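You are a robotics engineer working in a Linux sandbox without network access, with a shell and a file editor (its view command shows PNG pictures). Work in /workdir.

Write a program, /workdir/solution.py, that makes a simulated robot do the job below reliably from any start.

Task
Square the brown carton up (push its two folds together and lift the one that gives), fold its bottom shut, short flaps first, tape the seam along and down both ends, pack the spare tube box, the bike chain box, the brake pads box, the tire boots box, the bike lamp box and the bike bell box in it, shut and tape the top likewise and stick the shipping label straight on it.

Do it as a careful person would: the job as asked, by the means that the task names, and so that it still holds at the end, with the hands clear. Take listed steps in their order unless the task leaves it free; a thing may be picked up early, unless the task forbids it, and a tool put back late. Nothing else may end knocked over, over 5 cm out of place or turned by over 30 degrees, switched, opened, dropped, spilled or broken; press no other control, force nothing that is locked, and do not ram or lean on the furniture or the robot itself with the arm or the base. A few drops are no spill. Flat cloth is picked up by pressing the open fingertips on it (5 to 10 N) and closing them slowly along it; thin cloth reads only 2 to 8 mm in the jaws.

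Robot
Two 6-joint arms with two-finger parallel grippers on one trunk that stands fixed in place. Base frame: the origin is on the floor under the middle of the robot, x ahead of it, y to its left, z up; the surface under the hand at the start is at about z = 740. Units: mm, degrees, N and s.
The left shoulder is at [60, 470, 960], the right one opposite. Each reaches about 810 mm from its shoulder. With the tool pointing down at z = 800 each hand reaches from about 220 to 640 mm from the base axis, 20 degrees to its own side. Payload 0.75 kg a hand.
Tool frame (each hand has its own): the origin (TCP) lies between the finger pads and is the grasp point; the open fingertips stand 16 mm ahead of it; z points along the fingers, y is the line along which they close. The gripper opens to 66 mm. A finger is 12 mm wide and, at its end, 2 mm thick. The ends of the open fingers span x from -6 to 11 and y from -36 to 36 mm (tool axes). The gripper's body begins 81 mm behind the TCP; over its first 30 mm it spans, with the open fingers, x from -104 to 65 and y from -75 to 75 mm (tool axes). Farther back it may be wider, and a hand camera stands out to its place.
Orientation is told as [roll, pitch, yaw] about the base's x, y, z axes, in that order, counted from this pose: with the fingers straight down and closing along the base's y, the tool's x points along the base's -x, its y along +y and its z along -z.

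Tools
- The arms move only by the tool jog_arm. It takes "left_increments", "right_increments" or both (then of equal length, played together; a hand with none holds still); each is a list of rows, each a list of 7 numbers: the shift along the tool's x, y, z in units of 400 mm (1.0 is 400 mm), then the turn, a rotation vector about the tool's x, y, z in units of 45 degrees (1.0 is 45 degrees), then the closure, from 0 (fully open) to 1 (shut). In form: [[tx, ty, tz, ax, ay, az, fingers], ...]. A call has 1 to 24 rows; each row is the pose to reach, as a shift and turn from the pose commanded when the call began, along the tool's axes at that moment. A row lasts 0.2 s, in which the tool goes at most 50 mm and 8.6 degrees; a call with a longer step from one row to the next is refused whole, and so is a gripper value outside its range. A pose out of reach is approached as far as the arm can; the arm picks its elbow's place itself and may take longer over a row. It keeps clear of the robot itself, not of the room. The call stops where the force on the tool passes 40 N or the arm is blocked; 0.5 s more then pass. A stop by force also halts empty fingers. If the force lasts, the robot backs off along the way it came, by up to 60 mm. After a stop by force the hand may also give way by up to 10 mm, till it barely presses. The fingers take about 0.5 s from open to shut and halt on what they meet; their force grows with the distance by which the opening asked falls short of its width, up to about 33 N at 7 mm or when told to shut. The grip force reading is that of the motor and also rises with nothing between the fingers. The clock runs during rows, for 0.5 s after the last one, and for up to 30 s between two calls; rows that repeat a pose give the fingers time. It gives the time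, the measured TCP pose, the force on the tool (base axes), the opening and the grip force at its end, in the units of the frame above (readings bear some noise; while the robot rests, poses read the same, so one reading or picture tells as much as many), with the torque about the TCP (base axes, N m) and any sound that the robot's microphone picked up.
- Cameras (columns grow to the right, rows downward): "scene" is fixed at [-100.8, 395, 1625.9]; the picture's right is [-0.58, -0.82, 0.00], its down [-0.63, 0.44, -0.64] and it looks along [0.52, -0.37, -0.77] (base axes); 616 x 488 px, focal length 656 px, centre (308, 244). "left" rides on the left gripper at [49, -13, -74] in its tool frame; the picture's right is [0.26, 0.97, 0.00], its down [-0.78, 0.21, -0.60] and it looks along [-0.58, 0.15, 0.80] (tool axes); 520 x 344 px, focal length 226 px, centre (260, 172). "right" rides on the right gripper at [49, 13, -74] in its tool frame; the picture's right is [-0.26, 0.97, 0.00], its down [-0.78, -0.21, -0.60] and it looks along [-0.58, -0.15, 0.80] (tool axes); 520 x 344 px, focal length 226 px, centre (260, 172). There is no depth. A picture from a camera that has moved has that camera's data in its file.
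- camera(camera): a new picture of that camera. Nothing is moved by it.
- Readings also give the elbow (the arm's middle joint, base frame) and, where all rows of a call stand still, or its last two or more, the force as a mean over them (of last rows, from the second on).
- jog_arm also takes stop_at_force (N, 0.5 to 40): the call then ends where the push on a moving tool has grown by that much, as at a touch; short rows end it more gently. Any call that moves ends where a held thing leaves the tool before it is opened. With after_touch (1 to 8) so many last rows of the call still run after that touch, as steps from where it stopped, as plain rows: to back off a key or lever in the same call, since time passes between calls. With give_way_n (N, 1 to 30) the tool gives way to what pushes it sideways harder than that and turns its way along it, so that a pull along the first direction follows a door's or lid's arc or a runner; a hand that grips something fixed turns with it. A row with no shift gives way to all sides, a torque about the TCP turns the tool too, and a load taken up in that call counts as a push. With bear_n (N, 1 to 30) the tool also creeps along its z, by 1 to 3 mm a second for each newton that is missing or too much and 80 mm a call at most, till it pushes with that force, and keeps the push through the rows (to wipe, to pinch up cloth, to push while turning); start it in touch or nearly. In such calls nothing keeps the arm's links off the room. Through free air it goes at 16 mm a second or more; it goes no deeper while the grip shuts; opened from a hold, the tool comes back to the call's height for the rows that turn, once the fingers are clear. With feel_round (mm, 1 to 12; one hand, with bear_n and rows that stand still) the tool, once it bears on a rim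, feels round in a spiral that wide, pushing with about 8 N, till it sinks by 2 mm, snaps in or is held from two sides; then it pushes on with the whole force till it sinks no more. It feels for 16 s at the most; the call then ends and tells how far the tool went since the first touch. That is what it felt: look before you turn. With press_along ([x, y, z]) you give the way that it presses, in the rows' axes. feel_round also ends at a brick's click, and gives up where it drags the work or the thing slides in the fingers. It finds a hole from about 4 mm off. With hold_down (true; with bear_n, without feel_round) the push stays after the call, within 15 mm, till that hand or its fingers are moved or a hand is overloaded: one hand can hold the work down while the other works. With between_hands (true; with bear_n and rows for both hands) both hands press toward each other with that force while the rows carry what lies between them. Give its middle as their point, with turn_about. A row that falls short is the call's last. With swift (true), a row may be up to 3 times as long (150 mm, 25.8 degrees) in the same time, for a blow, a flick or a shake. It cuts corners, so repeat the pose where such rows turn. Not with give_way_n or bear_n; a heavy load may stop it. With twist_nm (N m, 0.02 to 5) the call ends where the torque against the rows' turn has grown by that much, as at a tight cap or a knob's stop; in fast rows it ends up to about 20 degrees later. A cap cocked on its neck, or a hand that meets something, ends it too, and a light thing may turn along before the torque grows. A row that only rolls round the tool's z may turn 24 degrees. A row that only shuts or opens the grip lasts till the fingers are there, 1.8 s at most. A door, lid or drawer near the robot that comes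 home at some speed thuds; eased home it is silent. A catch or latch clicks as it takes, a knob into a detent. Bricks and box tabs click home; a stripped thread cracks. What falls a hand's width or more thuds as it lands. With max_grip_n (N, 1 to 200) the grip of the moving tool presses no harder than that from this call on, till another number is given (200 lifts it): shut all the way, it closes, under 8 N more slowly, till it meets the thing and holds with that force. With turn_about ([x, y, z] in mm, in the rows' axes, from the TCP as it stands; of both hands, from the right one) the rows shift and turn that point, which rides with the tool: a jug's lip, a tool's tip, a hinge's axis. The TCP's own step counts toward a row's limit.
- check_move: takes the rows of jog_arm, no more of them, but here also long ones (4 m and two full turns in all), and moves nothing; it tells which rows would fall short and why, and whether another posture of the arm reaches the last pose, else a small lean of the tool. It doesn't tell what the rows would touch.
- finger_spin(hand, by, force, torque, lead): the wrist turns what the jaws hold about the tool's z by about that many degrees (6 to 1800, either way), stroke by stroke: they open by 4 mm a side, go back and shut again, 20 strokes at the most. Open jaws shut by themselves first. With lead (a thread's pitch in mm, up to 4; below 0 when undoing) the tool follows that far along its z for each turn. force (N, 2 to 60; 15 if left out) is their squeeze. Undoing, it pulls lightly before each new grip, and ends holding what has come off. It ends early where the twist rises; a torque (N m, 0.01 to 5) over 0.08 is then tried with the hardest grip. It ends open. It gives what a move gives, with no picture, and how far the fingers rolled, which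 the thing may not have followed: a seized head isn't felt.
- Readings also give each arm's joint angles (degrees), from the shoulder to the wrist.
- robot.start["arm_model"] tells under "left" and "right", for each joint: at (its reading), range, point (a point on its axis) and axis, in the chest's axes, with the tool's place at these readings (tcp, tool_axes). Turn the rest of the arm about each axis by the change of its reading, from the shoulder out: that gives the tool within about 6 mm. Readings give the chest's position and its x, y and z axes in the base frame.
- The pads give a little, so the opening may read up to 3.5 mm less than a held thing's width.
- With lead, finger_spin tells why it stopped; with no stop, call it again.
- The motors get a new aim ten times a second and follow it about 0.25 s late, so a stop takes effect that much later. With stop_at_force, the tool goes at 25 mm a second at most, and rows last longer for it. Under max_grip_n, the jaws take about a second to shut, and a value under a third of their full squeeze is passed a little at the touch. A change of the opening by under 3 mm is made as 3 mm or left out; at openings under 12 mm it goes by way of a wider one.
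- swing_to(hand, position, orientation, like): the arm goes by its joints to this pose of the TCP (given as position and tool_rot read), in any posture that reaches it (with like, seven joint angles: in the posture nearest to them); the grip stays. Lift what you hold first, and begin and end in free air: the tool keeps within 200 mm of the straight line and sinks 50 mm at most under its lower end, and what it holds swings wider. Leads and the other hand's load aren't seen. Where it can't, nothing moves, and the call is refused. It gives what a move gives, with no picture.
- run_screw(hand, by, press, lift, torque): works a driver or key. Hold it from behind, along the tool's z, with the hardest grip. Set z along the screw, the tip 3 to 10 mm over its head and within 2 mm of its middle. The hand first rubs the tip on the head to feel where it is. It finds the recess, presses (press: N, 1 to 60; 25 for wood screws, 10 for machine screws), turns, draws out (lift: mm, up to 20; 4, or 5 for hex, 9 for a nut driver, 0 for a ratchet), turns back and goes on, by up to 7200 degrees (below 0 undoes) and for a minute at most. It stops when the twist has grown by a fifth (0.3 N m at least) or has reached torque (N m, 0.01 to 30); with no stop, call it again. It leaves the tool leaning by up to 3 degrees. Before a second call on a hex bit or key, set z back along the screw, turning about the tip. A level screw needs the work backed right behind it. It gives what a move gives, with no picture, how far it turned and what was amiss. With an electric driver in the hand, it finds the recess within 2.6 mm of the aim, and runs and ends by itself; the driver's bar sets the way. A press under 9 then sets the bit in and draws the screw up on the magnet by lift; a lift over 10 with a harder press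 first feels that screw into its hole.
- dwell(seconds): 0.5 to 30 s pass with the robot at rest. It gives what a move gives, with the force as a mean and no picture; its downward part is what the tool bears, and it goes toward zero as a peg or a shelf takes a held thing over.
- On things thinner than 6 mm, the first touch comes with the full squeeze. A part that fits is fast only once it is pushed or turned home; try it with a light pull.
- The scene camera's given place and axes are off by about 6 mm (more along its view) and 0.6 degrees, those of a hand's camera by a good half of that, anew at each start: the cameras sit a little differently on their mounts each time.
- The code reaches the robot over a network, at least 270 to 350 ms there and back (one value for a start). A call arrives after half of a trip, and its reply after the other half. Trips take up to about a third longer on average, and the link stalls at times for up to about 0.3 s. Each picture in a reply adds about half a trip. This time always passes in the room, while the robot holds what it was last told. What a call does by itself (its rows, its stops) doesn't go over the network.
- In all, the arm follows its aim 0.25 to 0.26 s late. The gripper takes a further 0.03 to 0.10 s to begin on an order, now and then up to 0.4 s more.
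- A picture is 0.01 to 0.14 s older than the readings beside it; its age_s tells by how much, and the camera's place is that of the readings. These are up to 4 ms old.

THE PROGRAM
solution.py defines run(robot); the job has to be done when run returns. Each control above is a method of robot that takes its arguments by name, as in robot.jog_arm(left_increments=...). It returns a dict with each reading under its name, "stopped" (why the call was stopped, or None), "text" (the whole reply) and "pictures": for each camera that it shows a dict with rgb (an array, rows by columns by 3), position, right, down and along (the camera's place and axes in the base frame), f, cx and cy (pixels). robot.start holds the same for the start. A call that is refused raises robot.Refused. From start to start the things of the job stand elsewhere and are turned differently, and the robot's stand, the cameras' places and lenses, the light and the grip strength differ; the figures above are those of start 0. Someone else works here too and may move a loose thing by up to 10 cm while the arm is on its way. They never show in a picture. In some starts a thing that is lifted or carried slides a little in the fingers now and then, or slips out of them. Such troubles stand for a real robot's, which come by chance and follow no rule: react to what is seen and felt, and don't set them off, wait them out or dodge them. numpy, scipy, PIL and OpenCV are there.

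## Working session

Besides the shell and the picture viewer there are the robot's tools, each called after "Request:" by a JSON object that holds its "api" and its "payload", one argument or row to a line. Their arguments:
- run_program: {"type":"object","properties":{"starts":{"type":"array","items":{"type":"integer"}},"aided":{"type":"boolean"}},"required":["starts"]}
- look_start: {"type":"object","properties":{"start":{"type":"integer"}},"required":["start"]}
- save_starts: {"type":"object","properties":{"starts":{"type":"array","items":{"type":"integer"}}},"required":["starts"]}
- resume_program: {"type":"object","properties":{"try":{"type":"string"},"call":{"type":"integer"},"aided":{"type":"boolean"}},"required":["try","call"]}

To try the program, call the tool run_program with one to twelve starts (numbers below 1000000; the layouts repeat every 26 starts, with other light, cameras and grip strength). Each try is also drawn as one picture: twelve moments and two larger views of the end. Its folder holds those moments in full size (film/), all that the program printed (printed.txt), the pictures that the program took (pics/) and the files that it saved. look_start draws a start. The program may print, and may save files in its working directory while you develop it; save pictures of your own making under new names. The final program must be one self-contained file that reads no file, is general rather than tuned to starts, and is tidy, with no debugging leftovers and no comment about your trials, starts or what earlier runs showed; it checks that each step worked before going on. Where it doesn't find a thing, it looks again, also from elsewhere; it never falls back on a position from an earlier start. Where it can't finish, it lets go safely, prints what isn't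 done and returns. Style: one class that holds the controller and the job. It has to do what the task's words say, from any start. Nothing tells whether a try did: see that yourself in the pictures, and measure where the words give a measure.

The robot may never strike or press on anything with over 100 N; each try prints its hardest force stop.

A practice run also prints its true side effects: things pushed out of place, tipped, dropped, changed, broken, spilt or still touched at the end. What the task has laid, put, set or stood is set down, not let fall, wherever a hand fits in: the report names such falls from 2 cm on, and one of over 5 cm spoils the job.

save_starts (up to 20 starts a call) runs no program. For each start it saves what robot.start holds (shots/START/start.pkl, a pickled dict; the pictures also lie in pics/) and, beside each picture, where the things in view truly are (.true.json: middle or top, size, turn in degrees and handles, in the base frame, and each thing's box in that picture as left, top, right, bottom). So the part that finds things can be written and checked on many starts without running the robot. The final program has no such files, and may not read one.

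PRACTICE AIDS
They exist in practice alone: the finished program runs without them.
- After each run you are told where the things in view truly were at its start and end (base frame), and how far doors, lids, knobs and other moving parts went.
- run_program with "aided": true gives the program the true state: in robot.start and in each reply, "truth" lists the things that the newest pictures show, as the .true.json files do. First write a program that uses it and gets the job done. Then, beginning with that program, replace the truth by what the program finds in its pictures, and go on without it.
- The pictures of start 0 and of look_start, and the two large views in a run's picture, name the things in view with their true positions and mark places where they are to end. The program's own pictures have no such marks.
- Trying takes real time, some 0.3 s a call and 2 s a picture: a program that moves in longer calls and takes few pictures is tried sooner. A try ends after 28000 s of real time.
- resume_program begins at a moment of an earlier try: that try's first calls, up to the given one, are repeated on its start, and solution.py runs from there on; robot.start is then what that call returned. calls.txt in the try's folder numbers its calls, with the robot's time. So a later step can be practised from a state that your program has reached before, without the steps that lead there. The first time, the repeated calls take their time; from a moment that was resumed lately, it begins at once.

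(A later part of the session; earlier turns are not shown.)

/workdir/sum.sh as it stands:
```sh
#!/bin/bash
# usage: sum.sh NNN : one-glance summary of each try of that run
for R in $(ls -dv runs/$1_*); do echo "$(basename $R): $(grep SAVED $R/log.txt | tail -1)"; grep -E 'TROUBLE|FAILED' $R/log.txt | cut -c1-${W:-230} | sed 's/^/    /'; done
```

Request:
{"api": "run_program", "payload": {
  "starts": [14,15,16,17,18,19,20,0,6,34,33,22],
  "aided": true
}}

```text
start 14: the program ran to its end; ended at 2785 s after 1045 calls; force stops 0; side effects: none; picture: runs/078_start14/film.png
truly, at the start (base frame, mm): brown carton middle [412.0, 41.0, 742.0], turned -68.0 degrees; spare tube box middle [554.0, 367.0, 760.0], turned -8.0 degrees; brown carton inside top [370.0, 24.0, 823.0], turned -68.0 degrees; bike chain box middle [561.0, 244.0, 752.0], turned -22.0 degrees; brake pads box middle [409.0, 353.0, 751.0], turned 21.0 degrees; tire boots box middle [446.0, 264.0, 751.0], turned 17.0 degrees; bike lamp box middle [287.0, 373.0, 757.0], turned -82.0 degrees; bike bell box middle [282.0, 246.0, 759.0], turned -84.0 degrees; shipping label middle [430.0, -526.0, 815.0], turned -104.0 degrees; brown carton front bottom flap middle [327.0, 6.0, 742.0], turned to 0.0 degrees (shut 90.0, open 0.0); brown carton left bottom flap middle [317.0, 40.0, 748.0], turned to 0.0 degrees (shut 90.0, open 0.0); brown carton back bottom flap middle [388.0, -142.0, 751.0], turned to 0.0 degrees (shut 90.0, open 0.0); brown carton left wall middle [398.0, 73.0, 748.0], turned to 2.0 degrees (shut 90.0, open 0.0); brown carton back wall middle [472.0, -107.0, 751.0], turned to 178.0 degrees (shut 90.0, open 0.0); brown carton left top flap middle [479.0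, 107.0, 748.0], turned to 0.0 degrees (shut 90.0, open 0.0); brown carton front top flap middle [496.0, 76.0, 742.0], turned to 0.0 degrees (shut 90.0, open 0.0)
truly, at the end (base frame, mm): brown carton middle [353.0, -185.0, 792.0], turned 136.0 degrees; shipping label middle [382.0, -153.0, 845.0], turned 48.0 degrees; brown carton front top flap middle [381.0, -155.0, 843.0], turned to 90.3 degrees (shut 90.0, open 0.0); brown carton left top flap middle [463.0, -178.0, 839.0], turned to 90.0 degrees (shut 90.0, open 0.0); red tape gun middle [446.0, -332.0, 769.0], turned 6.0 degrees; label feeder middle [455.0, -532.0, 777.0], turned -104.0 degrees; brown carton left wall middle [493.0, -205.0, 792.0], turned to 88.9 degrees (shut 90.0, open 0.0); brown carton right top flap middle [354.0, -72.0, 839.0], turned to 90.2 degrees (shut 90.0, open 0.0); brown carton back top flap middle [436.0, -94.0, 843.0], turned to 90.1 degrees (shut 90.0, open 0.0)
truly, parts that move: brown carton front bottom flap turns from 90 (shut) to 0 (open) degrees: 0 at the start, 0 to 90.6 on the way, 90.3 at the end; brown carton left bottom flap turns from 90 (shut) to 0 (open) degrees: 0 at the start, 0 to 157.4 on the way, 89.7 at the end; brown carton back bottom flap turns from 90 (shut) to 0 (open) degrees: 0 at the start, -1.5 to 90.7 on the way, 90.4 at the end; brown carton left wall turns from 90 (shut) to 0 (open) degrees: 2 at the start, 2 to 135 on the way, 88.9 at the end; brown carton back wall turns from 90 (shut) to 0 (open) degrees: 178 at the start, 45 to 178 on the way, 91.1 at the end; brown carton left top flap turns from 90 (shut) to 0 (open) degrees: 0 at the start, 0 to 145.9 on the way, 90 at the end; brown carton front top flap turns from 90 (shut)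 to 0 (open) degrees: 0 at the start, -76.6 to 90.3 on the way, 90.3 at the end; brown carton back top flap turns from 90 (shut) to 0 (open) degrees: 0 at the start, -78.6 to 90.3 on the way, 90.1 at the end

start 15: the program ran to its end; ended at 2568 s after 931 calls; force stops 0; side effects: none; picture: runs/078_start15/film.png
truly, at the start (base frame, mm): brown carton middle [371.0, 68.0, 742.0], turned -76.0 degrees; spare tube box middle [549.0, 388.0, 760.0], turned -27.0 degrees; brown carton inside top [328.0, 57.0, 823.0], turned -76.0 degrees; bike chain box middle [563.0, 269.0, 752.0], turned -4.0 degrees; brake pads box middle [399.0, 332.0, 751.0], turned 28.0 degrees; tire boots box middle [424.0, 248.0, 751.0], turned -8.0 degrees; bike lamp box middle [307.0, 321.0, 757.0], turned -94.0 degrees; bike bell box middle [310.0, 237.0, 759.0], turned -97.0 degrees; shipping label middle [388.0, -531.0, 815.0], turned -103.0 degrees; brown carton front bottom flap middle [282.0, 45.0, 742.0], turned to 0.0 degrees (shut 90.0, open 0.0); brown carton left bottom flap middle [277.0, 80.0, 748.0], turned to 0.0 degrees (shut 90.0, open 0.0); brown carton back bottom flap middle [322.0, -110.0, 751.0], turned to 0.0 degrees (shut 90.0, open 0.0); brown carton left wall middle [362.0, 102.0, 748.0], turned to 2.0 degrees (shut 90.0, open 0.0); brown carton back wall middle [410.0, -87.0, 751.0], turned to 178.0 degrees (shut 90.0, open 0.0); brown carton left top flap middle [447.0, 124.0, 748.0], turned to 0.0 degrees (shut 90.0, open 0.0); brown carton front top flap middle [459.0, 90.0, 742.0], turned to 0.0 degrees (shut 90.0, open 0.0)
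truly, at the end (base frame, mm): brown carton middle [348.0, -184.0, 792.0], turned 137.0 degrees; shipping label middle [378.0, -151.0, 845.0], turned 48.0 degrees; brown carton front top flap middle [375.0, -154.0, 843.0], turned to 90.3 degrees (shut 90.0, open 0.0); brown carton left top flap middle [457.0, -174.0, 839.0], turned to 90.0 degrees (shut 90.0, open 0.0); label feeder middle [413.0, -536.0, 777.0], turned -103.0 degrees; red tape gun middle [486.0, -344.0, 769.0], turned 4.0 degrees; brown carton left wall middle [488.0, -201.0, 792.0], turned to 88.4 degrees (shut 90.0, open 0.0); brown carton right top flap middle [346.0, -70.0, 839.0], turned to 90.0 degrees (shut 90.0, open 0.0); brown carton back top flap middle [428.0, -90.0, 843.0], turned to 90.2 degrees (shut 90.0, open 0.0)
truly, parts that move: brown carton front bottom flap turns from 90 (shut) to 0 (open) degrees: 0 at the start, 0 to 90.7 on the way, 90.3 at the end; brown carton left bottom flap turns from 90 (shut) to 0 (open) degrees: 0 at the start, 0 to 165 on the way, 89.8 at the end; brown carton back bottom flap turns from 90 (shut) to 0 (open) degrees: 0 at the start, -1.5 to 90.6 on the way, 90.3 at the end; brown carton left wall turns from 90 (shut) to 0 (open) degrees: 2 at the start, 2 to 135 on the way, 88.4 at the end; brown carton back wall turns from 90 (shut) to 0 (open) degrees: 178 at the start, 45 to 178 on the way, 91.6 at the end; brown carton left top flap turns from 90 (shut) to 0 (open) degrees: 0 at the start, 0 to 146 on the way, 90 at the end; brown carton front top flap turns from 90 (shut) to 0 (open) degrees: 0 at the start, -77.8 to 90.3 on the way, 90.3 at the end; brown carton back top flap turns from 90 (shut) to 0 (open) degrees: 0 at the start, -78.6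 to 90.3 on the way, 90.2 at the end

start 16: the program ran to its end; ended at 2605 s after 961 calls; force stops 1, the hardest at 40 N; side effects: none; picture: runs/078_start16/film.png
truly, at the start (base frame, mm): brown carton middle [357.0, 57.0, 742.0], turned -76.0 degrees; spare tube box middle [447.0, 435.0, 760.0], turned 13.0 degrees; brown carton inside top [314.0, 46.0, 823.0], turned -76.0 degrees; bike chain box middle [517.0, 240.0, 752.0], turned 18.0 degrees; brake pads box middle [432.0, 327.0, 751.0], turned -9.0 degrees; tire boots box middle [406.0, 254.0, 751.0], turned -13.0 degrees; bike lamp box middle [322.0, 363.0, 757.0], turned -119.0 degrees; bike bell box middle [300.0, 248.0, 759.0], turned -88.0 degrees; shipping label middle [404.0, -506.0, 815.0], turned -99.0 degrees; brown carton back wall middle [395.0, -98.0, 751.0], turned to 178.0 degrees (shut 90.0, open 0.0); brown carton back bottom flap middle [306.0, -120.0, 751.0], turned to 0.0 degrees (shut 90.0, open 0.0); brown carton front bottom flap middle [268.0, 35.0, 742.0], turned to 0.0 degrees (shut 90.0, open 0.0); brown carton back top flap middle [484.0, -77.0, 751.0], turned to 0.0 degrees (shut 90.0, open 0.0); brown carton left wall middle [349.0, 91.0, 748.0], turned to 2.0 degrees (shut 90.0, open 0.0); brown carton left bottom flap middle [264.0, 70.0, 748.0], turned to 0.0 degrees (shut 90.0, open 0.0); brown carton front top flap middle [446.0, 79.0, 742.0], turned to 0.0 degrees (shut 90.0, open 0.0)
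truly, at the end (base frame, mm): brown carton middle [354.0, -182.0, 792.0], turned 140.0 degrees; shipping label middle [380.0, -148.0, 845.0], turned 51.0 degrees; brown carton front top flap middle [380.0, -151.0, 843.0], turned to 90.3 degrees (shut 90.0, open 0.0); brown carton left top flap middle [462.0, -167.0, 839.0], turned to 90.0 degrees (shut 90.0, open 0.0); label feeder middle [430.0, -510.0, 777.0], turned -99.0 degrees; red tape gun middle [462.0, -338.0, 769.0], turned 6.0 degrees; brown carton right top flap middle [346.0, -68.0, 839.0], turned to 90.3 degrees (shut 90.0, open 0.0); brown carton left wall middle [494.0, -192.0, 792.0], turned to 87.9 degrees (shut 90.0, open 0.0); brown carton back top flap middle [428.0, -84.0, 843.0], turned to 90.1 degrees (shut 90.0, open 0.0)
truly, parts that move: brown carton back wall turns from 90 (shut) to 0 (open) degrees: 178 at the start, 45 to 178 on the way, 92.1 at the end; brown carton back bottom flap turns from 90 (shut) to 0 (open) degrees: 0 at the start, -1.8 to 90.5 on the way, 90 at the end; brown carton front bottom flap turns from 90 (shut) to 0 (open) degrees: 0 at the start, 0 to 90.5 on the way, 90 at the end; brown carton back top flap turns from 90 (shut) to 0 (open) degrees: 0 at the start, -78.9 to 90.3 on the way, 90.1 at the end; brown carton left wall turns from 90 (shut) to 0 (open) degrees: 2 at the start, 2 to 135 on the way, 87.9 at the end; brown carton left bottom flap turns from 90 (shut) to 0 (open) degrees: 0 at the start, 0 to 160.5 on the way, 89.7 at the end; brown carton front top flap turns from 90 (shut) to 0 (open) degrees: 0 at the start, -76.9 to 90.3 on the way, 90.3 at the end; brown carton right bottom flap turns from 90 (shut) to 0 (open) degrees: -0 at the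 start, -0 to 161.3 on the way, 90 at the end
Trouble in the step "square the carton up": a move was cut short (stopped in row 2 (left hand): the force on the tool passed its limit at 40 N (the readings are from after the stop); the commanded pose is now the measured one)

start 17: the program ran to its end; ended at 2639 s after 966 calls; force stops 0; side effects: none; picture: runs/078_start17/film.png
truly, at the start (base frame, mm): brown carton middle [485.0, 26.0, 742.0], turned -87.0 degrees; spare tube box middle [695.0, 350.0, 760.0], turned -32.0 degrees; brown carton inside top [440.0, 24.0, 823.0], turned -87.0 degrees; bike chain box middle [614.0, 211.0, 752.0], turned -20.0 degrees; brake pads box middle [510.0, 363.0, 751.0], turned -2.0 degrees; tire boots box middle [505.0, 245.0, 751.0], turned -6.0 degrees; bike lamp box middle [417.0, 353.0, 757.0], turned -118.0 degrees; bike bell box middle [417.0, 229.0, 759.0], turned -98.0 degrees; shipping label middle [653.0, -534.0, 815.0], turned -81.0 degrees; brown carton back bottom flap middle [403.0, -139.0, 751.0], turned to 0.0 degrees (shut 90.0, open 0.0); brown carton front bottom flap middle [394.0, 21.0, 742.0], turned to 0.0 degrees (shut 90.0, open 0.0); brown carton left bottom flap middle [395.0, 56.0, 748.0], turned to 0.0 degrees (shut 90.0, open 0.0); brown carton back wall middle [494.0, -133.0, 751.0], turned to 178.0 degrees (shut 90.0, open 0.0); brown carton left wall middle [483.0, 61.0, 748.0], turned to 2.0 degrees (shut 90.0, open 0.0); brown carton back top flap middle [586.0, -128.0, 751.0], turned to 0.0 degrees (shut 90.0, open 0.0); brown carton front top flap middle [576.0, 32.0, 742.0], turned to 0.0 degrees (shut 90.0, open 0.0)
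truly, at the end (base frame, mm): brown carton middle [347.0, -192.0, 792.0], turned 137.0 degrees; shipping label middle [377.0, -159.0, 845.0], turned 48.0 degrees; brown carton front top flap middle [375.0, -162.0, 843.0], turned to 90.3 degrees (shut 90.0, open 0.0); brown carton left top flap middle [456.0, -182.0, 839.0], turned to 90.0 degrees (shut 90.0, open 0.0); brown carton left wall middle [487.0, -209.0, 792.0], turned to 88.3 degrees (shut 90.0, open 0.0); brown carton right top flap middle [346.0, -78.0, 839.0], turned to 90.1 degrees (shut 90.0, open 0.0); brown carton back top flap middle [427.0, -98.0, 843.0], turned to 90.1 degrees (shut 90.0, open 0.0); red tape gun middle [532.0, -347.0, 769.0], turned 4.0 degrees
truly, parts that move: brown carton back bottom flap turns from 90 (shut) to 0 (open) degrees: 0 at the start, -1.5 to 90.6 on the way, 90 at the end; brown carton front bottom flap turns from 90 (shut) to 0 (open) degrees: 0 at the start, 0 to 90.7 on the way, 90 at the end; brown carton left bottom flap turns from 90 (shut) to 0 (open) degrees: 0 at the start, 0 to 164.2 on the way, 89.8 at the end; brown carton back wall turns from 90 (shut) to 0 (open) degrees: 178 at the start, 45 to 178 on the way, 91.7 at the end; brown carton left wall turns from 90 (shut) to 0 (open) degrees: 2 at the start, 2 to 135 on the way, 88.3 at the end; brown carton back top flap turns from 90 (shut) to 0 (open) degrees: 0 at the start, -78.4 to 90.3 on the way, 90.1 at the end; brown carton front top flap turns from 90 (shut) to 0 (open) degrees: 0 at the start, -77.2 to 90.3 on the way, 90.3 at the end; brown carton left top flap turns from 90 (shut) to 0 (open) degrees: 0 at the start, 0 to 146 on the way, 90 at the end
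Trouble in the step "stand it bottom up": the carton is not between the hands

start 18: the program ran to its end; ended at 2622 s after 974 calls; force stops 0; side effects: none; picture: runs/078_start18/film.png
truly, at the start (base frame, mm): brown carton middle [464.0, 85.0, 742.0], turned -88.0 degrees; spare tube box middle [621.0, 405.0, 760.0], turned -41.0 degrees; brown carton inside top [419.0, 83.0, 823.0], turned -88.0 degrees; bike chain box middle [609.0, 297.0, 752.0], turned -18.0 degrees; brake pads box middle [483.0, 448.0, 751.0], turned 13.0 degrees; tire boots box middle [449.0, 306.0, 751.0], turned -17.0 degrees; bike lamp box middle [365.0, 378.0, 757.0], turned -98.0 degrees; bike bell box middle [352.0, 299.0, 759.0], turned -84.0 degrees; shipping label middle [472.0, -487.0, 815.0], turned -123.0 degrees; brown carton back bottom flap middle [379.0, -79.0, 751.0], turned to 0.0 degrees (shut 90.0, open 0.0); brown carton right bottom flap middle [385.0, -114.0, 745.0], turned to -0.0 degrees (shut 90.0, open 0.0); brown carton front bottom flap middle [373.0, 81.0, 742.0], turned to 0.0 degrees (shut 90.0, open 0.0); brown carton left bottom flap middle [375.0, 116.0, 748.0], turned to 0.0 degrees (shut 90.0, open 0.0); brown carton left wall middle [462.0, 120.0, 748.0], turned to 2.0 degrees (shut 90.0, open 0.0); brown carton back wall middle [471.0, -75.0, 751.0], turned to 178.0 degrees (shut 90.0, open 0.0); brown carton left top flap middle [550.0, 123.0, 748.0], turned to 0.0 degrees (shut 90.0, open 0.0)
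truly, at the end (base frame, mm): brown carton middle [349.0, -176.0, 792.0], turned 138.0 degrees; shipping label middle [380.0, -143.0, 845.0], turned 47.0 degrees; brown carton front top flap middle [376.0, -145.0, 843.0], turned to 90.3 degrees (shut 90.0, open 0.0); brown carton left top flap middle [459.0, -165.0, 839.0], turned to 90.0 degrees (shut 90.0, open 0.0); label feeder middle [493.0, -501.0, 777.0], turned -123.0 degrees; brown carton left wall middle [490.0, -191.0, 792.0], turned to 88.7 degrees (shut 90.0, open 0.0); brown carton right top flap middle [346.0, -62.0, 839.0], turned to 90.3 degrees (shut 90.0, open 0.0); brown carton back top flap middle [429.0, -82.0, 843.0], turned to 90.2 degrees (shut 90.0, open 0.0); red tape gun middle [535.0, -327.0, 769.0], turned 2.0 degrees
truly, parts that move: brown carton back bottom flap turns from 90 (shut) to 0 (open) degrees: 0 at the start, -3.8 to 90.7 on the way, 90.3 at the end; brown carton right bottom flap turns from 90 (shut) to 0 (open) degrees: -0 at the start, -0 to 164 on the way, 89.7 at the end; brown carton front bottom flap turns from 90 (shut) to 0 (open) degrees: 0 at the start, 0 to 90.5 on the way, 90 at the end; brown carton left bottom flap turns from 90 (shut) to 0 (open) degrees: 0 at the start, 0 to 157.3 on the way, 89.7 at the end; brown carton left wall turns from 90 (shut) to 0 (open) degrees: 2 at the start, 2 to 135 on the way, 88.7 at the end; brown carton back wall turns from 90 (shut) to 0 (open) degrees: 178 at the start, 45 to 178 on the way, 91.3 at the end; brown carton left top flap turns from 90 (shut) to 0 (open) degrees: 0 at the start, 0 to 146 on the way, 90 at the end; brown carton back top flap turns from 90 (shut) to 0 (open) degrees: 0 at the start, -78.1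 to 90.3 on the way, 90.2 at the end

start 19: the program ran to its end; ended at 2683 s after 967 calls; force stops 0; side effects: none; picture: runs/078_start19/film.png
truly, at the start (base frame, mm): brown carton middle [398.0, 34.0, 742.0], turned -62.0 degrees; spare tube box middle [632.0, 365.0, 760.0], turned -17.0 degrees; brown carton inside top [358.0, 14.0, 823.0], turned -62.0 degrees; bike chain box middle [591.0, 226.0, 752.0], turned -22.0 degrees; brake pads box middle [488.0, 392.0, 751.0], turned -11.0 degrees; tire boots box middle [444.0, 268.0, 751.0], turned 13.0 degrees; bike lamp box middle [349.0, 360.0, 757.0], turned -111.0 degrees; bike bell box middle [358.0, 245.0, 759.0], turned -98.0 degrees; shipping label middle [505.0, -514.0, 815.0], turned -111.0 degrees; brown carton left bottom flap middle [304.0, 25.0, 748.0], turned to 0.0 degrees (shut 90.0, open 0.0); brown carton front bottom flap middle [317.0, -8.0, 742.0], turned to 0.0 degrees (shut 90.0, open 0.0); brown carton left wall middle [381.0, 66.0, 748.0], turned to 2.0 degrees (shut 90.0, open 0.0); brown carton back bottom flap middle [391.0, -150.0, 751.0], turned to 0.0 degrees (shut 90.0, open 0.0); brown carton back wall middle [472.0, -107.0, 751.0], turned to 178.0 degrees (shut 90.0, open 0.0); brown carton left top flap middle [459.0, 106.0, 748.0], turned to 0.0 degrees (shut 90.0, open 0.0); brown carton front top flap middle [479.0, 77.0, 742.0], turned to 0.0 degrees (shut 90.0, open 0.0)
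truly, at the end (base frame, mm): brown carton middle [336.0, -182.0, 792.0], turned 137.0 degrees; shipping label middle [366.0, -151.0, 845.0], turned 49.0 degrees; brown carton front top flap middle [364.0, -152.0, 843.0], turned to 90.3 degrees (shut 90.0, open 0.0); brown carton left top flap middle [445.0, -174.0, 839.0], turned to 90.0 degrees (shut 90.0, open 0.0); brown carton left wall middle [476.0, -201.0, 792.0], turned to 88.4 degrees (shut 90.0, open 0.0); brown carton right top flap middle [336.0, -68.0, 839.0], turned to 90.2 degrees (shut 90.0, open 0.0); brown carton back top flap middle [418.0, -90.0, 843.0], turned to 90.2 degrees (shut 90.0, open 0.0); label feeder middle [529.0, -523.0, 777.0], turned -111.0 degrees
truly, parts that move: brown carton left bottom flap turns from 90 (shut) to 0 (open) degrees: 0 at the start, 0 to 161.4 on the way, 89.7 at the end; brown carton front bottom flap turns from 90 (shut) to 0 (open) degrees: 0 at the start, -1.5 to 90.6 on the way, 90.3 at the end; brown carton left wall turns from 90 (shut) to 0 (open) degrees: 2 at the start, 2 to 135 on the way, 88.4 at the end; brown carton back bottom flap turns from 90 (shut) to 0 (open) degrees: 0 at the start, -3 to 90.7 on the way, 90 at the end; brown carton back wall turns from 90 (shut) to 0 (open) degrees: 178 at the start, 45 to 178 on the way, 91.6 at the end; brown carton left top flap turns from 90 (shut) to 0 (open) degrees: 0 at the start, 0 to 146 on the way, 90 at the end; brown carton front top flap turns from 90 (shut) to 0 (open) degrees: 0 at the start, -76 to 90.3 on the way, 90.3 at the end; brown carton right bottom flap turns from 90 (shut) to 0 (open) degrees: -0 at the start, -0 to 161.9 on the way, 89.7 at the end

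start 20: the program ran to its end; ended at 2455 s after 894 calls; force stops 0; side effects: none; picture: runs/078_start20/film.png
truly, at the start (base frame, mm): brown carton middle [366.0, 55.0, 742.0], turned -57.0 degrees; spare tube box middle [554.0, 352.0, 760.0], turned 15.0 degrees; brown carton inside top [329.0, 30.0, 823.0], turned -57.0 degrees; bike chain box middle [570.0, 258.0, 752.0], turned -13.0 degrees; brake pads box middle [433.0, 344.0, 751.0], turned -22.0 degrees; tire boots box middle [436.0, 269.0, 751.0], turned 3.0 degrees; bike lamp box middle [328.0, 332.0, 757.0], turned -96.0 degrees; bike bell box middle [293.0, 225.0, 759.0], turned -97.0 degrees; shipping label middle [474.0, -511.0, 815.0], turned -90.0 degrees; brown carton back bottom flap middle [377.0, -129.0, 751.0], turned to 0.0 degrees (shut 90.0, open 0.0); brown carton back wall middle [454.0, -79.0, 751.0], turned to 178.0 degrees (shut 90.0, open 0.0); brown carton front bottom flap middle [290.0, 5.0, 742.0], turned to 0.0 degrees (shut 90.0, open 0.0); brown carton left bottom flap middle [274.0, 36.0, 748.0], turned to 0.0 degrees (shut 90.0, open 0.0); brown carton left wall middle [347.0, 84.0, 748.0], turned to 2.0 degrees (shut 90.0, open 0.0); brown carton left top flap middle [421.0, 132.0, 748.0], turned to 0.0 degrees (shut 90.0, open 0.0); brown carton back top flap middle [530.0, -29.0, 751.0], turned to 0.0 degrees (shut 90.0, open 0.0)
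truly, at the end (base frame, mm): brown carton middle [347.0, -180.0, 792.0], turned 141.0 degrees; shipping label middle [375.0, -144.0, 845.0], turned 51.0 degrees; brown carton front top flap middle [373.0, -149.0, 843.0], turned to 90.3 degrees (shut 90.0, open 0.0); brown carton left top flap middle [455.0, -165.0, 839.0], turned to 90.0 degrees (shut 90.0, open 0.0); label feeder middle [500.0, -511.0, 777.0], turned -90.0 degrees; red tape gun middle [508.0, -359.0, 769.0], turned 4.0 degrees; brown carton left wall middle [488.0, -190.0, 792.0], turned to 88.5 degrees (shut 90.0, open 0.0); brown carton right top flap middle [339.0, -66.0, 839.0], turned to 90.0 degrees (shut 90.0, open 0.0); brown carton back top flap middle [422.0, -83.0, 843.0], turned to 90.2 degrees (shut 90.0, open 0.0)
truly, parts that move: brown carton back bottom flap turns from 90 (shut) to 0 (open) degrees: 0 at the start, -1.9 to 90.7 on the way, 90.3 at the end; brown carton back wall turns from 90 (shut) to 0 (open) degrees: 178 at the start, 45 to 178 on the way, 91.5 at the end; brown carton front bottom flap turns from 90 (shut) to 0 (open) degrees: 0 at the start, -0.8 to 90.6 on the way, 90.3 at the end; brown carton left bottom flap turns from 90 (shut) to 0 (open) degrees: 0 at the start, 0 to 159.5 on the way, 89.8 at the end; brown carton left wall turns from 90 (shut) to 0 (open) degrees: 2 at the start, 2 to 135 on the way, 88.5 at the end; brown carton left top flap turns from 90 (shut) to 0 (open) degrees: 0 at the start, 0 to 146 on the way, 90 at the end; brown carton back top flap turns from 90 (shut) to 0 (open) degrees: 0 at the start, -78.9 to 90.3 on the way, 90.2 at the end; brown carton front top flap turns from 90 (shut) to 0 (open) degrees: 0 at the start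, -77.6 to 90.3 on the way, 90.3 at the end

start 0: the program ran to its end; ended at 2667 s after 1030 calls; force stops 0; side effects: none; picture: runs/078_start0/film.png
truly, at the start (base frame, mm): brown carton middle [420.0, -2.0, 742.0], turned -95.0 degrees; spare tube box middle [580.0, 362.0, 760.0], turned 8.0 degrees; brown carton inside top [375.0, 2.0, 823.0], turned -95.0 degrees; bike chain box middle [567.0, 252.0, 752.0], turned 6.0 degrees; brake pads box middle [394.0, 343.0, 751.0], turned -19.0 degrees; tire boots box middle [421.0, 217.0, 751.0], turned -2.0 degrees; bike lamp box middle [387.0, 424.0, 757.0], turned -95.0 degrees; bike bell box middle [303.0, 253.0, 759.0], turned -113.0 degrees; shipping label middle [506.0, -535.0, 815.0], turned -88.0 degrees; brown carton back bottom flap middle [314.0, -152.0, 751.0], turned to 0.0 degrees (shut 90.0, open 0.0); brown carton front bottom flap middle [329.0, 7.0, 742.0], turned to 0.0 degrees (shut 90.0, open 0.0); brown carton left bottom flap middle [336.0, 41.0, 748.0], turned to 0.0 degrees (shut 90.0, open 0.0); brown carton back wall middle [405.0, -161.0, 751.0], turned to 178.0 degrees (shut 90.0, open 0.0); brown carton left wall middle [423.0, 33.0, 748.0], turned to 2.0 degrees (shut 90.0, open 0.0); brown carton back top flap middle [496.0, -169.0, 751.0], turned to 0.0 degrees (shut 90.0, open 0.0); brown carton front top flap middle [511.0, -10.0, 742.0], turned to 0.0 degrees (shut 90.0, open 0.0)
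truly, at the end (base frame, mm): brown carton middle [359.0, -186.0, 792.0], turned 143.0 degrees; shipping label middle [385.0, -150.0, 845.0], turned 52.0 degrees; brown carton front top flap middle [384.0, -154.0, 843.0], turned to 90.3 degrees (shut 90.0, open 0.0); brown carton left top flap middle [466.0, -166.0, 839.0], turned to 90.0 degrees (shut 90.0, open 0.0); red tape gun middle [475.0, -375.0, 769.0], turned -1.0 degrees; brown carton right top flap middle [346.0, -73.0, 839.0], turned to 90.3 degrees (shut 90.0, open 0.0); brown carton back top flap middle [428.0, -85.0, 843.0], turned to 90.2 degrees (shut 90.0, open 0.0); brown carton left wall middle [500.0, -189.0, 792.0], turned to 87.9 degrees (shut 90.0, open 0.0); label feeder middle [532.0, -535.0, 777.0], turned -88.0 degrees
truly, parts that move: brown carton back bottom flap turns from 90 (shut) to 0 (open) degrees: 0 at the start, -5.9 to 90.6 on the way, 90 at the end; brown carton front bottom flap turns from 90 (shut) to 0 (open) degrees: 0 at the start, 0 to 90.5 on the way, 90 at the end; brown carton left bottom flap turns from 90 (shut) to 0 (open) degrees: 0 at the start, 0 to 160.2 on the way, 89.7 at the end; brown carton back wall turns from 90 (shut) to 0 (open) degrees: 178 at the start, 45 to 178 on the way, 92.1 at the end; brown carton left wall turns from 90 (shut) to 0 (open) degrees: 2 at the start, 2 to 135 on the way, 87.9 at the end; brown carton back top flap turns from 90 (shut) to 0 (open) degrees: 0 at the start, -78.5 to 90.3 on the way, 90.2 at the end; brown carton front top flap turns from 90 (shut) to 0 (open) degrees: 0 at the start, -77.2 to 90.3 on the way, 90.3 at the end; brown carton right bottom flap turns from 90 (shut) to 0 (open) degrees: -0 at the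 start, -0 to 161.2 on the way, 89.7 at the end
Trouble in the step "stand it bottom up": the carton is not between the hands
Trouble in the step "stand it bottom up": the carton is not between the hands
Trouble in the step "pack the brake pads box": a move was cut short (stopped in row 6 (left hand): the held thing left the tool; the commanded pose is now the measured one)

start 6: the program ran to its end; ended at 1945 s after 724 calls; force stops 0; side effects: none; picture: runs/078_start6/film.png
truly, at the start (base frame, mm): brown carton middle [372.0, 33.0, 742.0], turned -90.0 degrees; spare tube box middle [570.0, 347.0, 760.0], turned 0.0 degrees; brown carton inside top [327.0, 33.0, 823.0], turned -90.0 degrees; bike chain box middle [529.0, 238.0, 752.0], turned -19.0 degrees; brake pads box middle [403.0, 336.0, 751.0], turned -15.0 degrees; tire boots box middle [382.0, 225.0, 751.0], turned 2.0 degrees; bike lamp box middle [295.0, 374.0, 757.0], turned -87.0 degrees; bike bell box middle [281.0, 246.0, 759.0], turned -94.0 degrees; shipping label middle [447.0, -522.0, 815.0], turned -81.0 degrees; brown carton back wall middle [372.0, -127.0, 751.0], turned to 178.0 degrees (shut 90.0, open 0.0); brown carton back bottom flap middle [281.0, -127.0, 751.0], turned to 0.0 degrees (shut 90.0, open 0.0); brown carton front bottom flap middle [280.0, 33.0, 742.0], turned to 0.0 degrees (shut 90.0, open 0.0); brown carton left wall middle [372.0, 68.0, 748.0], turned to 2.0 degrees (shut 90.0, open 0.0); brown carton back top flap middle [463.0, -127.0, 751.0], turned to 0.0 degrees (shut 90.0, open 0.0); brown carton left bottom flap middle [284.0, 68.0, 748.0], turned to 0.0 degrees (shut 90.0, open 0.0); brown carton front top flap middle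 [463.0, 33.0, 742.0], turned to 0.0 degrees (shut 90.0, open 0.0)
truly, at the end (base frame, mm): brown carton middle [434.0, -93.0, 792.0], turned -150.0 degrees; spare tube box middle [395.0, -34.0, 764.0], turned -59.0 degrees; bike chain box middle [459.0, 2.0, 759.0], turned -60.0 degrees; brake pads box middle [337.0, -82.0, 758.0], turned -59.0 degrees; tire boots box middle [378.0, -2.0, 830.0], turned -60.0 degrees; bike lamp box middle [375.0, -3.0, 801.0], turned 121.0 degrees; bike bell box middle [410.0, -59.0, 803.0], turned 121.0 degrees; shipping label middle [447.0, -522.0, 815.0], turned -81.0 degrees; brown carton right top flap middle [290.0, -81.0, 880.0], turned to 0.0 degrees (shut 90.0, open 0.0); brown carton front top flap middle [448.0, -118.0, 872.0], turned to -44.6 degrees (shut 90.0, open 0.0); red tape gun middle [445.0, -333.0, 769.0], turned 10.0 degrees; brown carton back top flap middle [332.0, 75.0, 867.0], turned to -54.3 degrees (shut 90.0, open 0.0); label feeder middle [472.0, -518.0, 777.0], turned -81.0 degrees; brown carton right wall middle [289.0, -81.0, 792.0], turned to 88.1 degrees (shut 90.0, open 0.0)
truly, parts that move: brown carton back wall turns from 90 (shut) to 0 (open) degrees: 178 at the start, 45 to 178 on the way, 91.9 at the end; brown carton back bottom flap turns from 90 (shut) to 0 (open) degrees: 0 at the start, -2.8 to 90.6 on the way, 90.2 at the end; brown carton front bottom flap turns from 90 (shut) to 0 (open) degrees: 0 at the start, 0 to 90.6 on the way, 90.2 at the end; brown carton left wall turns from 90 (shut) to 0 (open) degrees: 2 at the start, 2 to 135 on the way, 88.1 at the end; brown carton back top flap turns from 90 (shut) to 0 (open) degrees: 0 at the start, -94.4 to 2.1 on the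 way, -54.3 at the end; brown carton left bottom flap turns from 90 (shut) to 0 (open) degrees: 0 at the start, 0 to 161.8 on the way, 89.9 at the end; brown carton front top flap turns from 90 (shut) to 0 (open) degrees: 0 at the start, -76.6 to 1.6 on the way, -44.6 at the end; brown carton right bottom flap turns from 90 (shut) to 0 (open) degrees: -0 at the start, -0 to 159.9 on the way, 89.9 at the end
Trouble in the step "pack the tire boots box": the carton has been moved
Trouble in the step "shut the top": the hands find no grip to slide the carton
Trouble in the step "shut the top": the hands find no grip to slide the carton
Trouble in the step "shut the top": the hands find no grip to slide the carton
Trouble in the step "shut the top": the hands find no grip to slide the carton
Trouble in the step "shut the top": the hands find no grip to slide the carton

start 34: the program ran to its end; ended at 2628 s after 980 calls; force stops 0; side effects: none; picture: runs/078_start34/film.png
truly, at the start (base frame, mm): brown carton middle [392.0, 97.0, 742.0], turned -65.0 degrees; spare tube box middle [538.0, 418.0, 760.0], turned 4.0 degrees; brown carton inside top [352.0, 78.0, 823.0], turned -65.0 degrees; bike chain box middle [565.0, 259.0, 752.0], turned 13.0 degrees; brake pads box middle [389.0, 413.0, 751.0], turned 4.0 degrees; tire boots box middle [453.0, 308.0, 751.0], turned -2.0 degrees; bike lamp box middle [294.0, 437.0, 757.0], turned -124.0 degrees; bike bell box middle [319.0, 303.0, 759.0], turned -91.0 degrees; shipping label middle [377.0, -475.0, 815.0], turned -85.0 degrees; brown carton back bottom flap middle [377.0, -87.0, 751.0], turned to 0.0 degrees (shut 90.0, open 0.0); brown carton back wall middle [460.0, -48.0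, 751.0], turned to 178.0 degrees (shut 90.0, open 0.0); brown carton front bottom flap middle [309.0, 58.0, 742.0], turned to 0.0 degrees (shut 90.0, open 0.0); brown carton left bottom flap middle [298.0, 92.0, 748.0], turned to 0.0 degrees (shut 90.0, open 0.0); brown carton left wall middle [377.0, 129.0, 748.0], turned to 2.0 degrees (shut 90.0, open 0.0); brown carton back top flap middle [543.0, -9.0, 751.0], turned to 0.0 degrees (shut 90.0, open 0.0); brown carton front top flap middle [475.0, 136.0, 742.0], turned to 0.0 degrees (shut 90.0, open 0.0)
truly, at the end (base frame, mm): brown carton middle [347.0, -170.0, 792.0], turned 137.0 degrees; shipping label middle [376.0, -135.0, 845.0], turned 45.0 degrees; label feeder middle [403.0, -472.0, 777.0], turned -85.0 degrees; brown carton front top flap middle [374.0, -141.0, 843.0], turned to 90.2 degrees (shut 90.0, open 0.0); brown carton left top flap middle [455.0, -162.0, 839.0], turned to 89.9 degrees (shut 90.0, open 0.0); red tape gun middle [485.0, -323.0, 769.0], turned -4.0 degrees; brown carton left wall middle [486.0, -188.0, 792.0], turned to 88.1 degrees (shut 90.0, open 0.0); brown carton back top flap middle [427.0, -77.0, 843.0], turned to 90.2 degrees (shut 90.0, open 0.0); brown carton right top flap middle [346.0, -56.0, 839.0], turned to 89.9 degrees (shut 90.0, open 0.0)
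truly, parts that move: brown carton back bottom flap turns from 90 (shut) to 0 (open) degrees: 0 at the start, -3.4 to 90.5 on the way, 90.2 at the end; brown carton back wall turns from 90 (shut) to 0 (open) degrees: 178 at the start, 45 to 178 on the way, 91.9 at the end; brown carton front bottom flap turns from 90 (shut) to 0 (open) degrees: 0 at the start, -0.3 to 90.5 on the way, 90.1 at the end; brown carton left bottom flap turns from 90 (shut) to 0 (open) degrees: 0 at the start, 0 to 157.8 on the way, 89.7 at the end; brown carton left wall turns from 90 (shut) to 0 (open) degrees: 2 at the start, 2 to 135 on the way, 88.1 at the end; brown carton back top flap turns from 90 (shut) to 0 (open) degrees: 0 at the start, -78.8 to 90.3 on the way, 90.2 at the end; brown carton front top flap turns from 90 (shut) to 0 (open) degrees: 0 at the start, -77.3 to 90.3 on the way, 90.2 at the end; brown carton left top flap turns from 90 (shut) to 0 (open) degrees: 0 at the start, 0 to 146.1 on the way, 89.9 at the end

start 33: the program ran to its end; ended at 3444 s after 1224 calls; force stops 0; side effects: none; picture: runs/078_start33/film.png
truly, at the start (base frame, mm): brown carton middle [476.0, 81.0, 742.0], turned -81.0 degrees; spare tube box middle [702.0, 389.0, 760.0], turned 3.0 degrees; brown carton inside top [432.0, 74.0, 823.0], turned -81.0 degrees; bike chain box middle [704.0, 274.0, 752.0], turned 30.0 degrees; brake pads box middle [566.0, 392.0, 751.0], turned 22.0 degrees; tire boots box middle [584.0, 293.0, 751.0], turned -14.0 degrees; bike lamp box middle [430.0, 423.0, 757.0], turned -66.0 degrees; bike bell box middle [446.0, 257.0, 759.0], turned -80.0 degrees; shipping label middle [732.0, -473.0, 815.0], turned -87.0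 degrees; brown carton left wall middle [471.0, 116.0, 748.0], turned to 2.0 degrees (shut 90.0, open 0.0); brown carton back bottom flap middle [410.0, -91.0, 751.0], turned to 0.0 degrees (shut 90.0, open 0.0); brown carton left bottom flap middle [384.0, 103.0, 748.0], turned to 0.0 degrees (shut 90.0, open 0.0); brown carton left top flap middle [557.0, 129.0, 748.0], turned to 0.0 degrees (shut 90.0, open 0.0); brown carton front bottom flap middle [386.0, 67.0, 742.0], turned to 0.0 degrees (shut 90.0, open 0.0); brown carton front top flap middle [566.0, 95.0, 742.0], turned to 0.0 degrees (shut 90.0, open 0.0); brown carton back wall middle [500.0, -77.0, 751.0], turned to 178.0 degrees (shut 90.0, open 0.0)
truly, at the end (base frame, mm): brown carton middle [384.0, -166.0, 792.0], turned 136.0 degrees; shipping label middle [418.0, -136.0, 845.0], turned 48.0 degrees; brown carton front top flap middle [412.0, -137.0, 843.0], turned to 90.3 degrees (shut 90.0, open 0.0); brown carton left top flap middle [493.0, -158.0, 839.0], turned to 90.0 degrees (shut 90.0, open 0.0); brown carton right top flap middle [384.0, -52.0, 839.0], turned to 90.3 degrees (shut 90.0, open 0.0); brown carton left wall middle [523.0, -185.0, 792.0], turned to 88.1 degrees (shut 90.0, open 0.0); brown carton back top flap middle [465.0, -73.0, 843.0], turned to 90.2 degrees (shut 90.0, open 0.0)
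truly, parts that move: brown carton left wall turns from 90 (shut) to 0 (open) degrees: 2 at the start, 2 to 135 on the way, 88.1 at the end; brown carton back bottom flap turns from 90 (shut) to 0 (open) degrees: 0 at the start, -1.5 to 90.6 on the way, 90.2 at the end; brown carton left bottom flap turns from 90 (shut) to 0 (open) degrees: 0 at the start, 0 to 164 on the way, 89.9 at the end; brown carton left top flap turns from 90 (shut) to 0 (open) degrees: 0 at the start, -1.4 to 146.1 on the way, 90 at the end; brown carton front bottom flap turns from 90 (shut) to 0 (open) degrees: 0 at the start, 0 to 90.6 on the way, 90.2 at the end; brown carton front top flap turns from 90 (shut) to 0 (open) degrees: 0 at the start, -77.8 to 90.3 on the way, 90.3 at the end; brown carton back wall turns from 90 (shut) to 0 (open) degrees: 178 at the start, 45 to 178 on the way, 91.9 at the end; brown carton back top flap turns from 90 (shut) to 0 (open) degrees: 0 at the start, -79 to 90.3 on the way, 90.2 at the end
Trouble in the step "square the carton up": a move was cut short (stopped in row 3 (left hand): the arm was blocked (hand on something outside); the commanded pose is now the measured one)
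Trouble in the step "square the carton up": a move was cut short (stopped in row 3 (left hand): the arm was blocked (hand on something outside); the commanded pose is now the measured one)

start 22: the program ran to its end; ended at 2700 s after 1008 calls; force stops 0; side effects: none; picture: runs/078_start22/film.png
truly, at the start (base frame, mm): brown carton middle [405.0, 35.0, 742.0], turned -90.0 degrees; spare tube box middle [535.0, 345.0, 760.0], turned -4.0 degrees; brown carton inside top [360.0, 35.0, 823.0], turned -90.0 degrees; bike chain box middle [525.0, 240.0, 752.0], turned 3.0 degrees; brake pads box middle [410.0, 350.0, 751.0], turned 5.0 degrees; tire boots box middle [405.0, 245.0, 751.0], turned -6.0 degrees; bike lamp box middle [305.0, 345.0, 757.0], turned -86.0 degrees; bike bell box middle [305.0, 240.0, 759.0], turned -95.0 degrees; shipping label middle [490.0, -500.0, 815.0], turned -90.0 degrees; brown carton back bottom flap middle [314.0, -125.0, 751.0], turned to 0.0 degrees (shut 90.0, open 0.0); brown carton front bottom flap middle [314.0, 35.0, 742.0], turned to 0.0 degrees (shut 90.0, open 0.0); brown carton back wall middle [405.0, -125.0, 751.0], turned to 178.0 degrees (shut 90.0, open 0.0); brown carton left bottom flap middle [318.0, 70.0, 748.0], turned to 0.0 degrees (shut 90.0, open 0.0); brown carton left wall middle [405.0, 70.0, 748.0], turned to 2.0 degrees (shut 90.0, open 0.0); brown carton back top flap middle [496.0, -125.0, 751.0], turned to 0.0 degrees (shut 90.0, open 0.0); brown carton left top flap middle [492.0, 70.0, 748.0], turned to 0.0 degrees (shut 90.0, open 0.0)
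truly, at the end (base frame, mm): brown carton middle [357.0, -186.0, 792.0], turned 139.0 degrees; shipping label middle [385.0, -151.0, 845.0], turned 50.0 degrees; brown carton front top flap middle [384.0, -155.0, 843.0], turned to 90.3 degrees (shut 90.0, open 0.0); brown carton left top flap middle [465.0, -174.0, 839.0], turned to 90.0 degrees (shut 90.0, open 0.0); red tape gun middle [448.0, -349.0, 769.0], turned 12.0 degrees; brown carton left wall middle [496.0, -199.0, 792.0], turned to 87.6 degrees (shut 90.0, open 0.0); brown carton right top flap middle [352.0, -71.0, 839.0], turned to 90.4 degrees (shut 90.0, open 0.0); label feeder middle [516.0, -500.0, 777.0], turned -90.0 degrees; brown carton back top flap middle [433.0, -89.0, 843.0], turned to 90.2 degrees (shut 90.0, open 0.0)
truly, parts that move: brown carton back bottom flap turns from 90 (shut) to 0 (open) degrees: 0 at the start, -2.7 to 90.6 on the way, 90 at the end; brown carton front bottom flap turns from 90 (shut) to 0 (open) degrees: 0 at the start, -1.3 to 90.5 on the way, 90 at the end; brown carton back wall turns from 90 (shut) to 0 (open) degrees: 178 at the start, 45 to 178 on the way, 92.4 at the end; brown carton left bottom flap turns from 90 (shut) to 0 (open) degrees: 0 at the start, 0 to 160.4 on the way, 89.7 at the end; brown carton left wall turns from 90 (shut) to 0 (open) degrees: 2 at the start, 2 to 135 on the way, 87.6 at the end; brown carton back top flap turns from 90 (shut) to 0 (open) degrees: 0 at the start, -79 to 90.3 on the way, 90.2 at the end; brown carton left top flap turns from 90 (shut) to 0 (open) degrees: 0 at the start, 0 to 146 on the way, 90 at the end; brown carton front top flap turns from 90 (shut) to 0 (open) degrees: 0 at the start, -77.5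 to 90.3 on the way, 90.3 at the end
Trouble in the step "pack the bike bell box": the bike bell box does not stay in its place
```

```bash
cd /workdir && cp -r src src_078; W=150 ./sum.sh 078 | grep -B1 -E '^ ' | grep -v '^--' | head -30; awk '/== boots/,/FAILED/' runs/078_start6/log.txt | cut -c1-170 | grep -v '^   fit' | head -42
```

```text
078_start0: SAVED check call 1030 t 2665 real 3776
    TROUBLE 163 the carton is not between the hands ['stand_up', 'carry', 'squeeze']
    TROUBLE 190 the carton is not between the hands ['stand_up', 'carry', 'squeeze']
    TROUBLE 604 a move was cut short (stopped in row 6 (left hand): the held thing left the tool; the commanded pose is now the measured one) ['stow', 'mo
078_start6: SAVED boots call 684 t 1887 real 2456
    TROUBLE 649 the carton has been moved ['stow', 'bring_nearer', 'move_box', 'confirm_carton']
    TROUBLE 690 the hands find no grip to slide the carton ['shut', 'fold', 'slide_for', 'carry']
    TROUBLE 698 the hands find no grip to slide the carton ['shut', 'fold', 'slide_for', 'carry']
    TROUBLE 706 the hands find no grip to slide the carton ['shut', 'fold', 'slide_for', 'carry']
    TROUBLE 714 the hands find no grip to slide the carton ['shut', 'fold', 'slide_for', 'carry']
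    TROUBLE 722 the hands find no grip to slide the carton ['shut', 'fold', 'slide_for', 'carry']
    FAILED 723 shut2
078_start16: SAVED check call 961 t 2603 real 3577
    TROUBLE 130 a move was cut short (stopped in row 2 (left hand): the force on the tool passed its limit at 40 N (the readings are from after the stop);
078_start17: SAVED check call 966 t 2637 real 3640
    TROUBLE 153 the carton is not between the hands ['stand_up', 'carry', 'squeeze']
078_start22: SAVED check call 1008 t 2697 real 3727
    TROUBLE 618 the bike bell box does not stay in its place ['stow', 'move_box', 'hover']
078_start33: SAVED check call 1224 t 3442 real 4462
    TROUBLE 119 a move was cut short (stopped in row 3 (left hand): the arm was blocked (hand on something outside); the commanded pose is now the measure
    TROUBLE 150 a move was cut short (stopped in row 3 (left hand): the arm was blocked (hand on something outside); the commanded pose is now the measure
== boots
#626 set_grip l[362 16 945]e[-2 0 -1]F[0 0 -5]
#627 bend l[382 -39 1054]e[-1 -1 0]F[7 -9 -3]
#630 bend l[362 227 919]e[0 0 1]F[5 -7 -4]
#631 bend l[358 228 827]e[-1 -1 -1]F[-6 5 2]
  true tire boots box off [ 2.1 -1.2] -0.3 z 751.0 tilt 0
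#633 hover l[379 228 786]e[0 -1 2]F[-7 6 7]
  true tire boots box off [-0.6 -1.1] -0.6 z 751.0 tilt 0
#635 move_box l[382 228 750]e[2 0 1]F[-4 3 7]
#636 move_box l[382 228 749]e[2 0 0]F[-3 3 4]g38.8
#637 move_box l[380 231 839]e[1 3 0]F[0 0 -6]g38.6
#638 bend l[433 229 902]e[-1 0 0]F[0 -1 -6]g38.6
#639 bend l[464 228 840]e[0 -2 1]F[-7 5 2]g38.6
#644 bend l[433 231 901]e[0 1 0]F[9 -6 -2]g38.6
#645 bend l[360 229 827]e[0 0 -1]F[0 -1 2]g38.6
#646 set_down l[379 229 774]e[0 0 0]F[-4 5 4]g38.6
#647 set_down l[380 228 749]e[1 -1 0]F[-5 4 6]g38.6
#648 set_down l[381 227 749]e[1 -1 0]F[-2 1 4]g47.7
#649 set_down l[381 227 781]e[1 -1 2]F[2 -1 -6]g47.7
TROUBLE 649 the carton has been moved ['stow', 'bring_nearer', 'move_box', 'confirm_carton']
  see 650 trouble ktf=-54 kw=91 fbf=90 ftf=-44 lbf=89 ltf=0 lw=88 rbf=89 rtf=0 rw=88 off [-1.2 -1.3 -0.1 -1.2] 0.9
#651 retreat l[381 227 781]e[1 -1 2]F[3 -1 -7]g47.7 r[302 -376 1091]e[-1 -1 1]F[3 -1 2]
#652 bend l[357 228 875]e[-1 2 1]F[4 -8 -4]g47.7
#653 bend l[425 197 987]e[1 -2 2]F[2 -3 -2]g47.7
#656 bend l[304 374 1091]e[0 -1 2]F[2 -2 -4]g47.7
#657 set_grip l[304 375 1092]e[0 0 2]F[2 0 -2]
  carton [390.8 -19.9 844. ] from expected [-0.  -0.1] -0.3
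  true ktf=-54 kw=91 fbf=90 ftf=-44 lbf=89 ltf=0 lw=88 rbf=89 rtf=0 rw=88 off [-1.2 -1.2  0.2 -1.2] 0.9 | seen skew 1.8 [  0.6   2.7 -45.2 -51. ]
#661 bend l[450 222 1149]e[1 0 -4]F[-5 5 -3]
#664 bend l[382 201 929]e[-1 1 -2]F[-5 5 -1]
#665 bend l[355 229 829]e[-4 2 -1]F[0 0 2]
  true tire boots box off [-0.2 -1.4] 0.5 z 751.0 tilt 0
#667 hover l[378 230 783]e[-2 1 -1]F[-6 4 3]
  true tire boots box off [-0.5 -1.3] 0.1 z 751.0 tilt 0
#669 move_box l[379 229 748]e[-1 1 -1]F[-2 2 4]
#670 move_box l[379 228 748]e[0 0 -1]F[-4 4 4]g38.6
#671 move_box l[380 230 839]e[0 2 0]F[0 1 -7]g38.6
#672 bend l[404 206 944]e[0 1 1]F[2 -1 -4]g38.6
#673 bend l[472 73 1043]e[-1 1 0]F[-5 6 1]g38.6
#676 bend l[379 0 940]e[1 -1 1]F[-8 12 -3]g38.6
#678 set_down l[379 -2 859]e[0 -3 3]F[0 -1 3]g38.6
#679 set_down l[378 -1 834]e[0 -2 4]F[1 -1 4]g38.6
```

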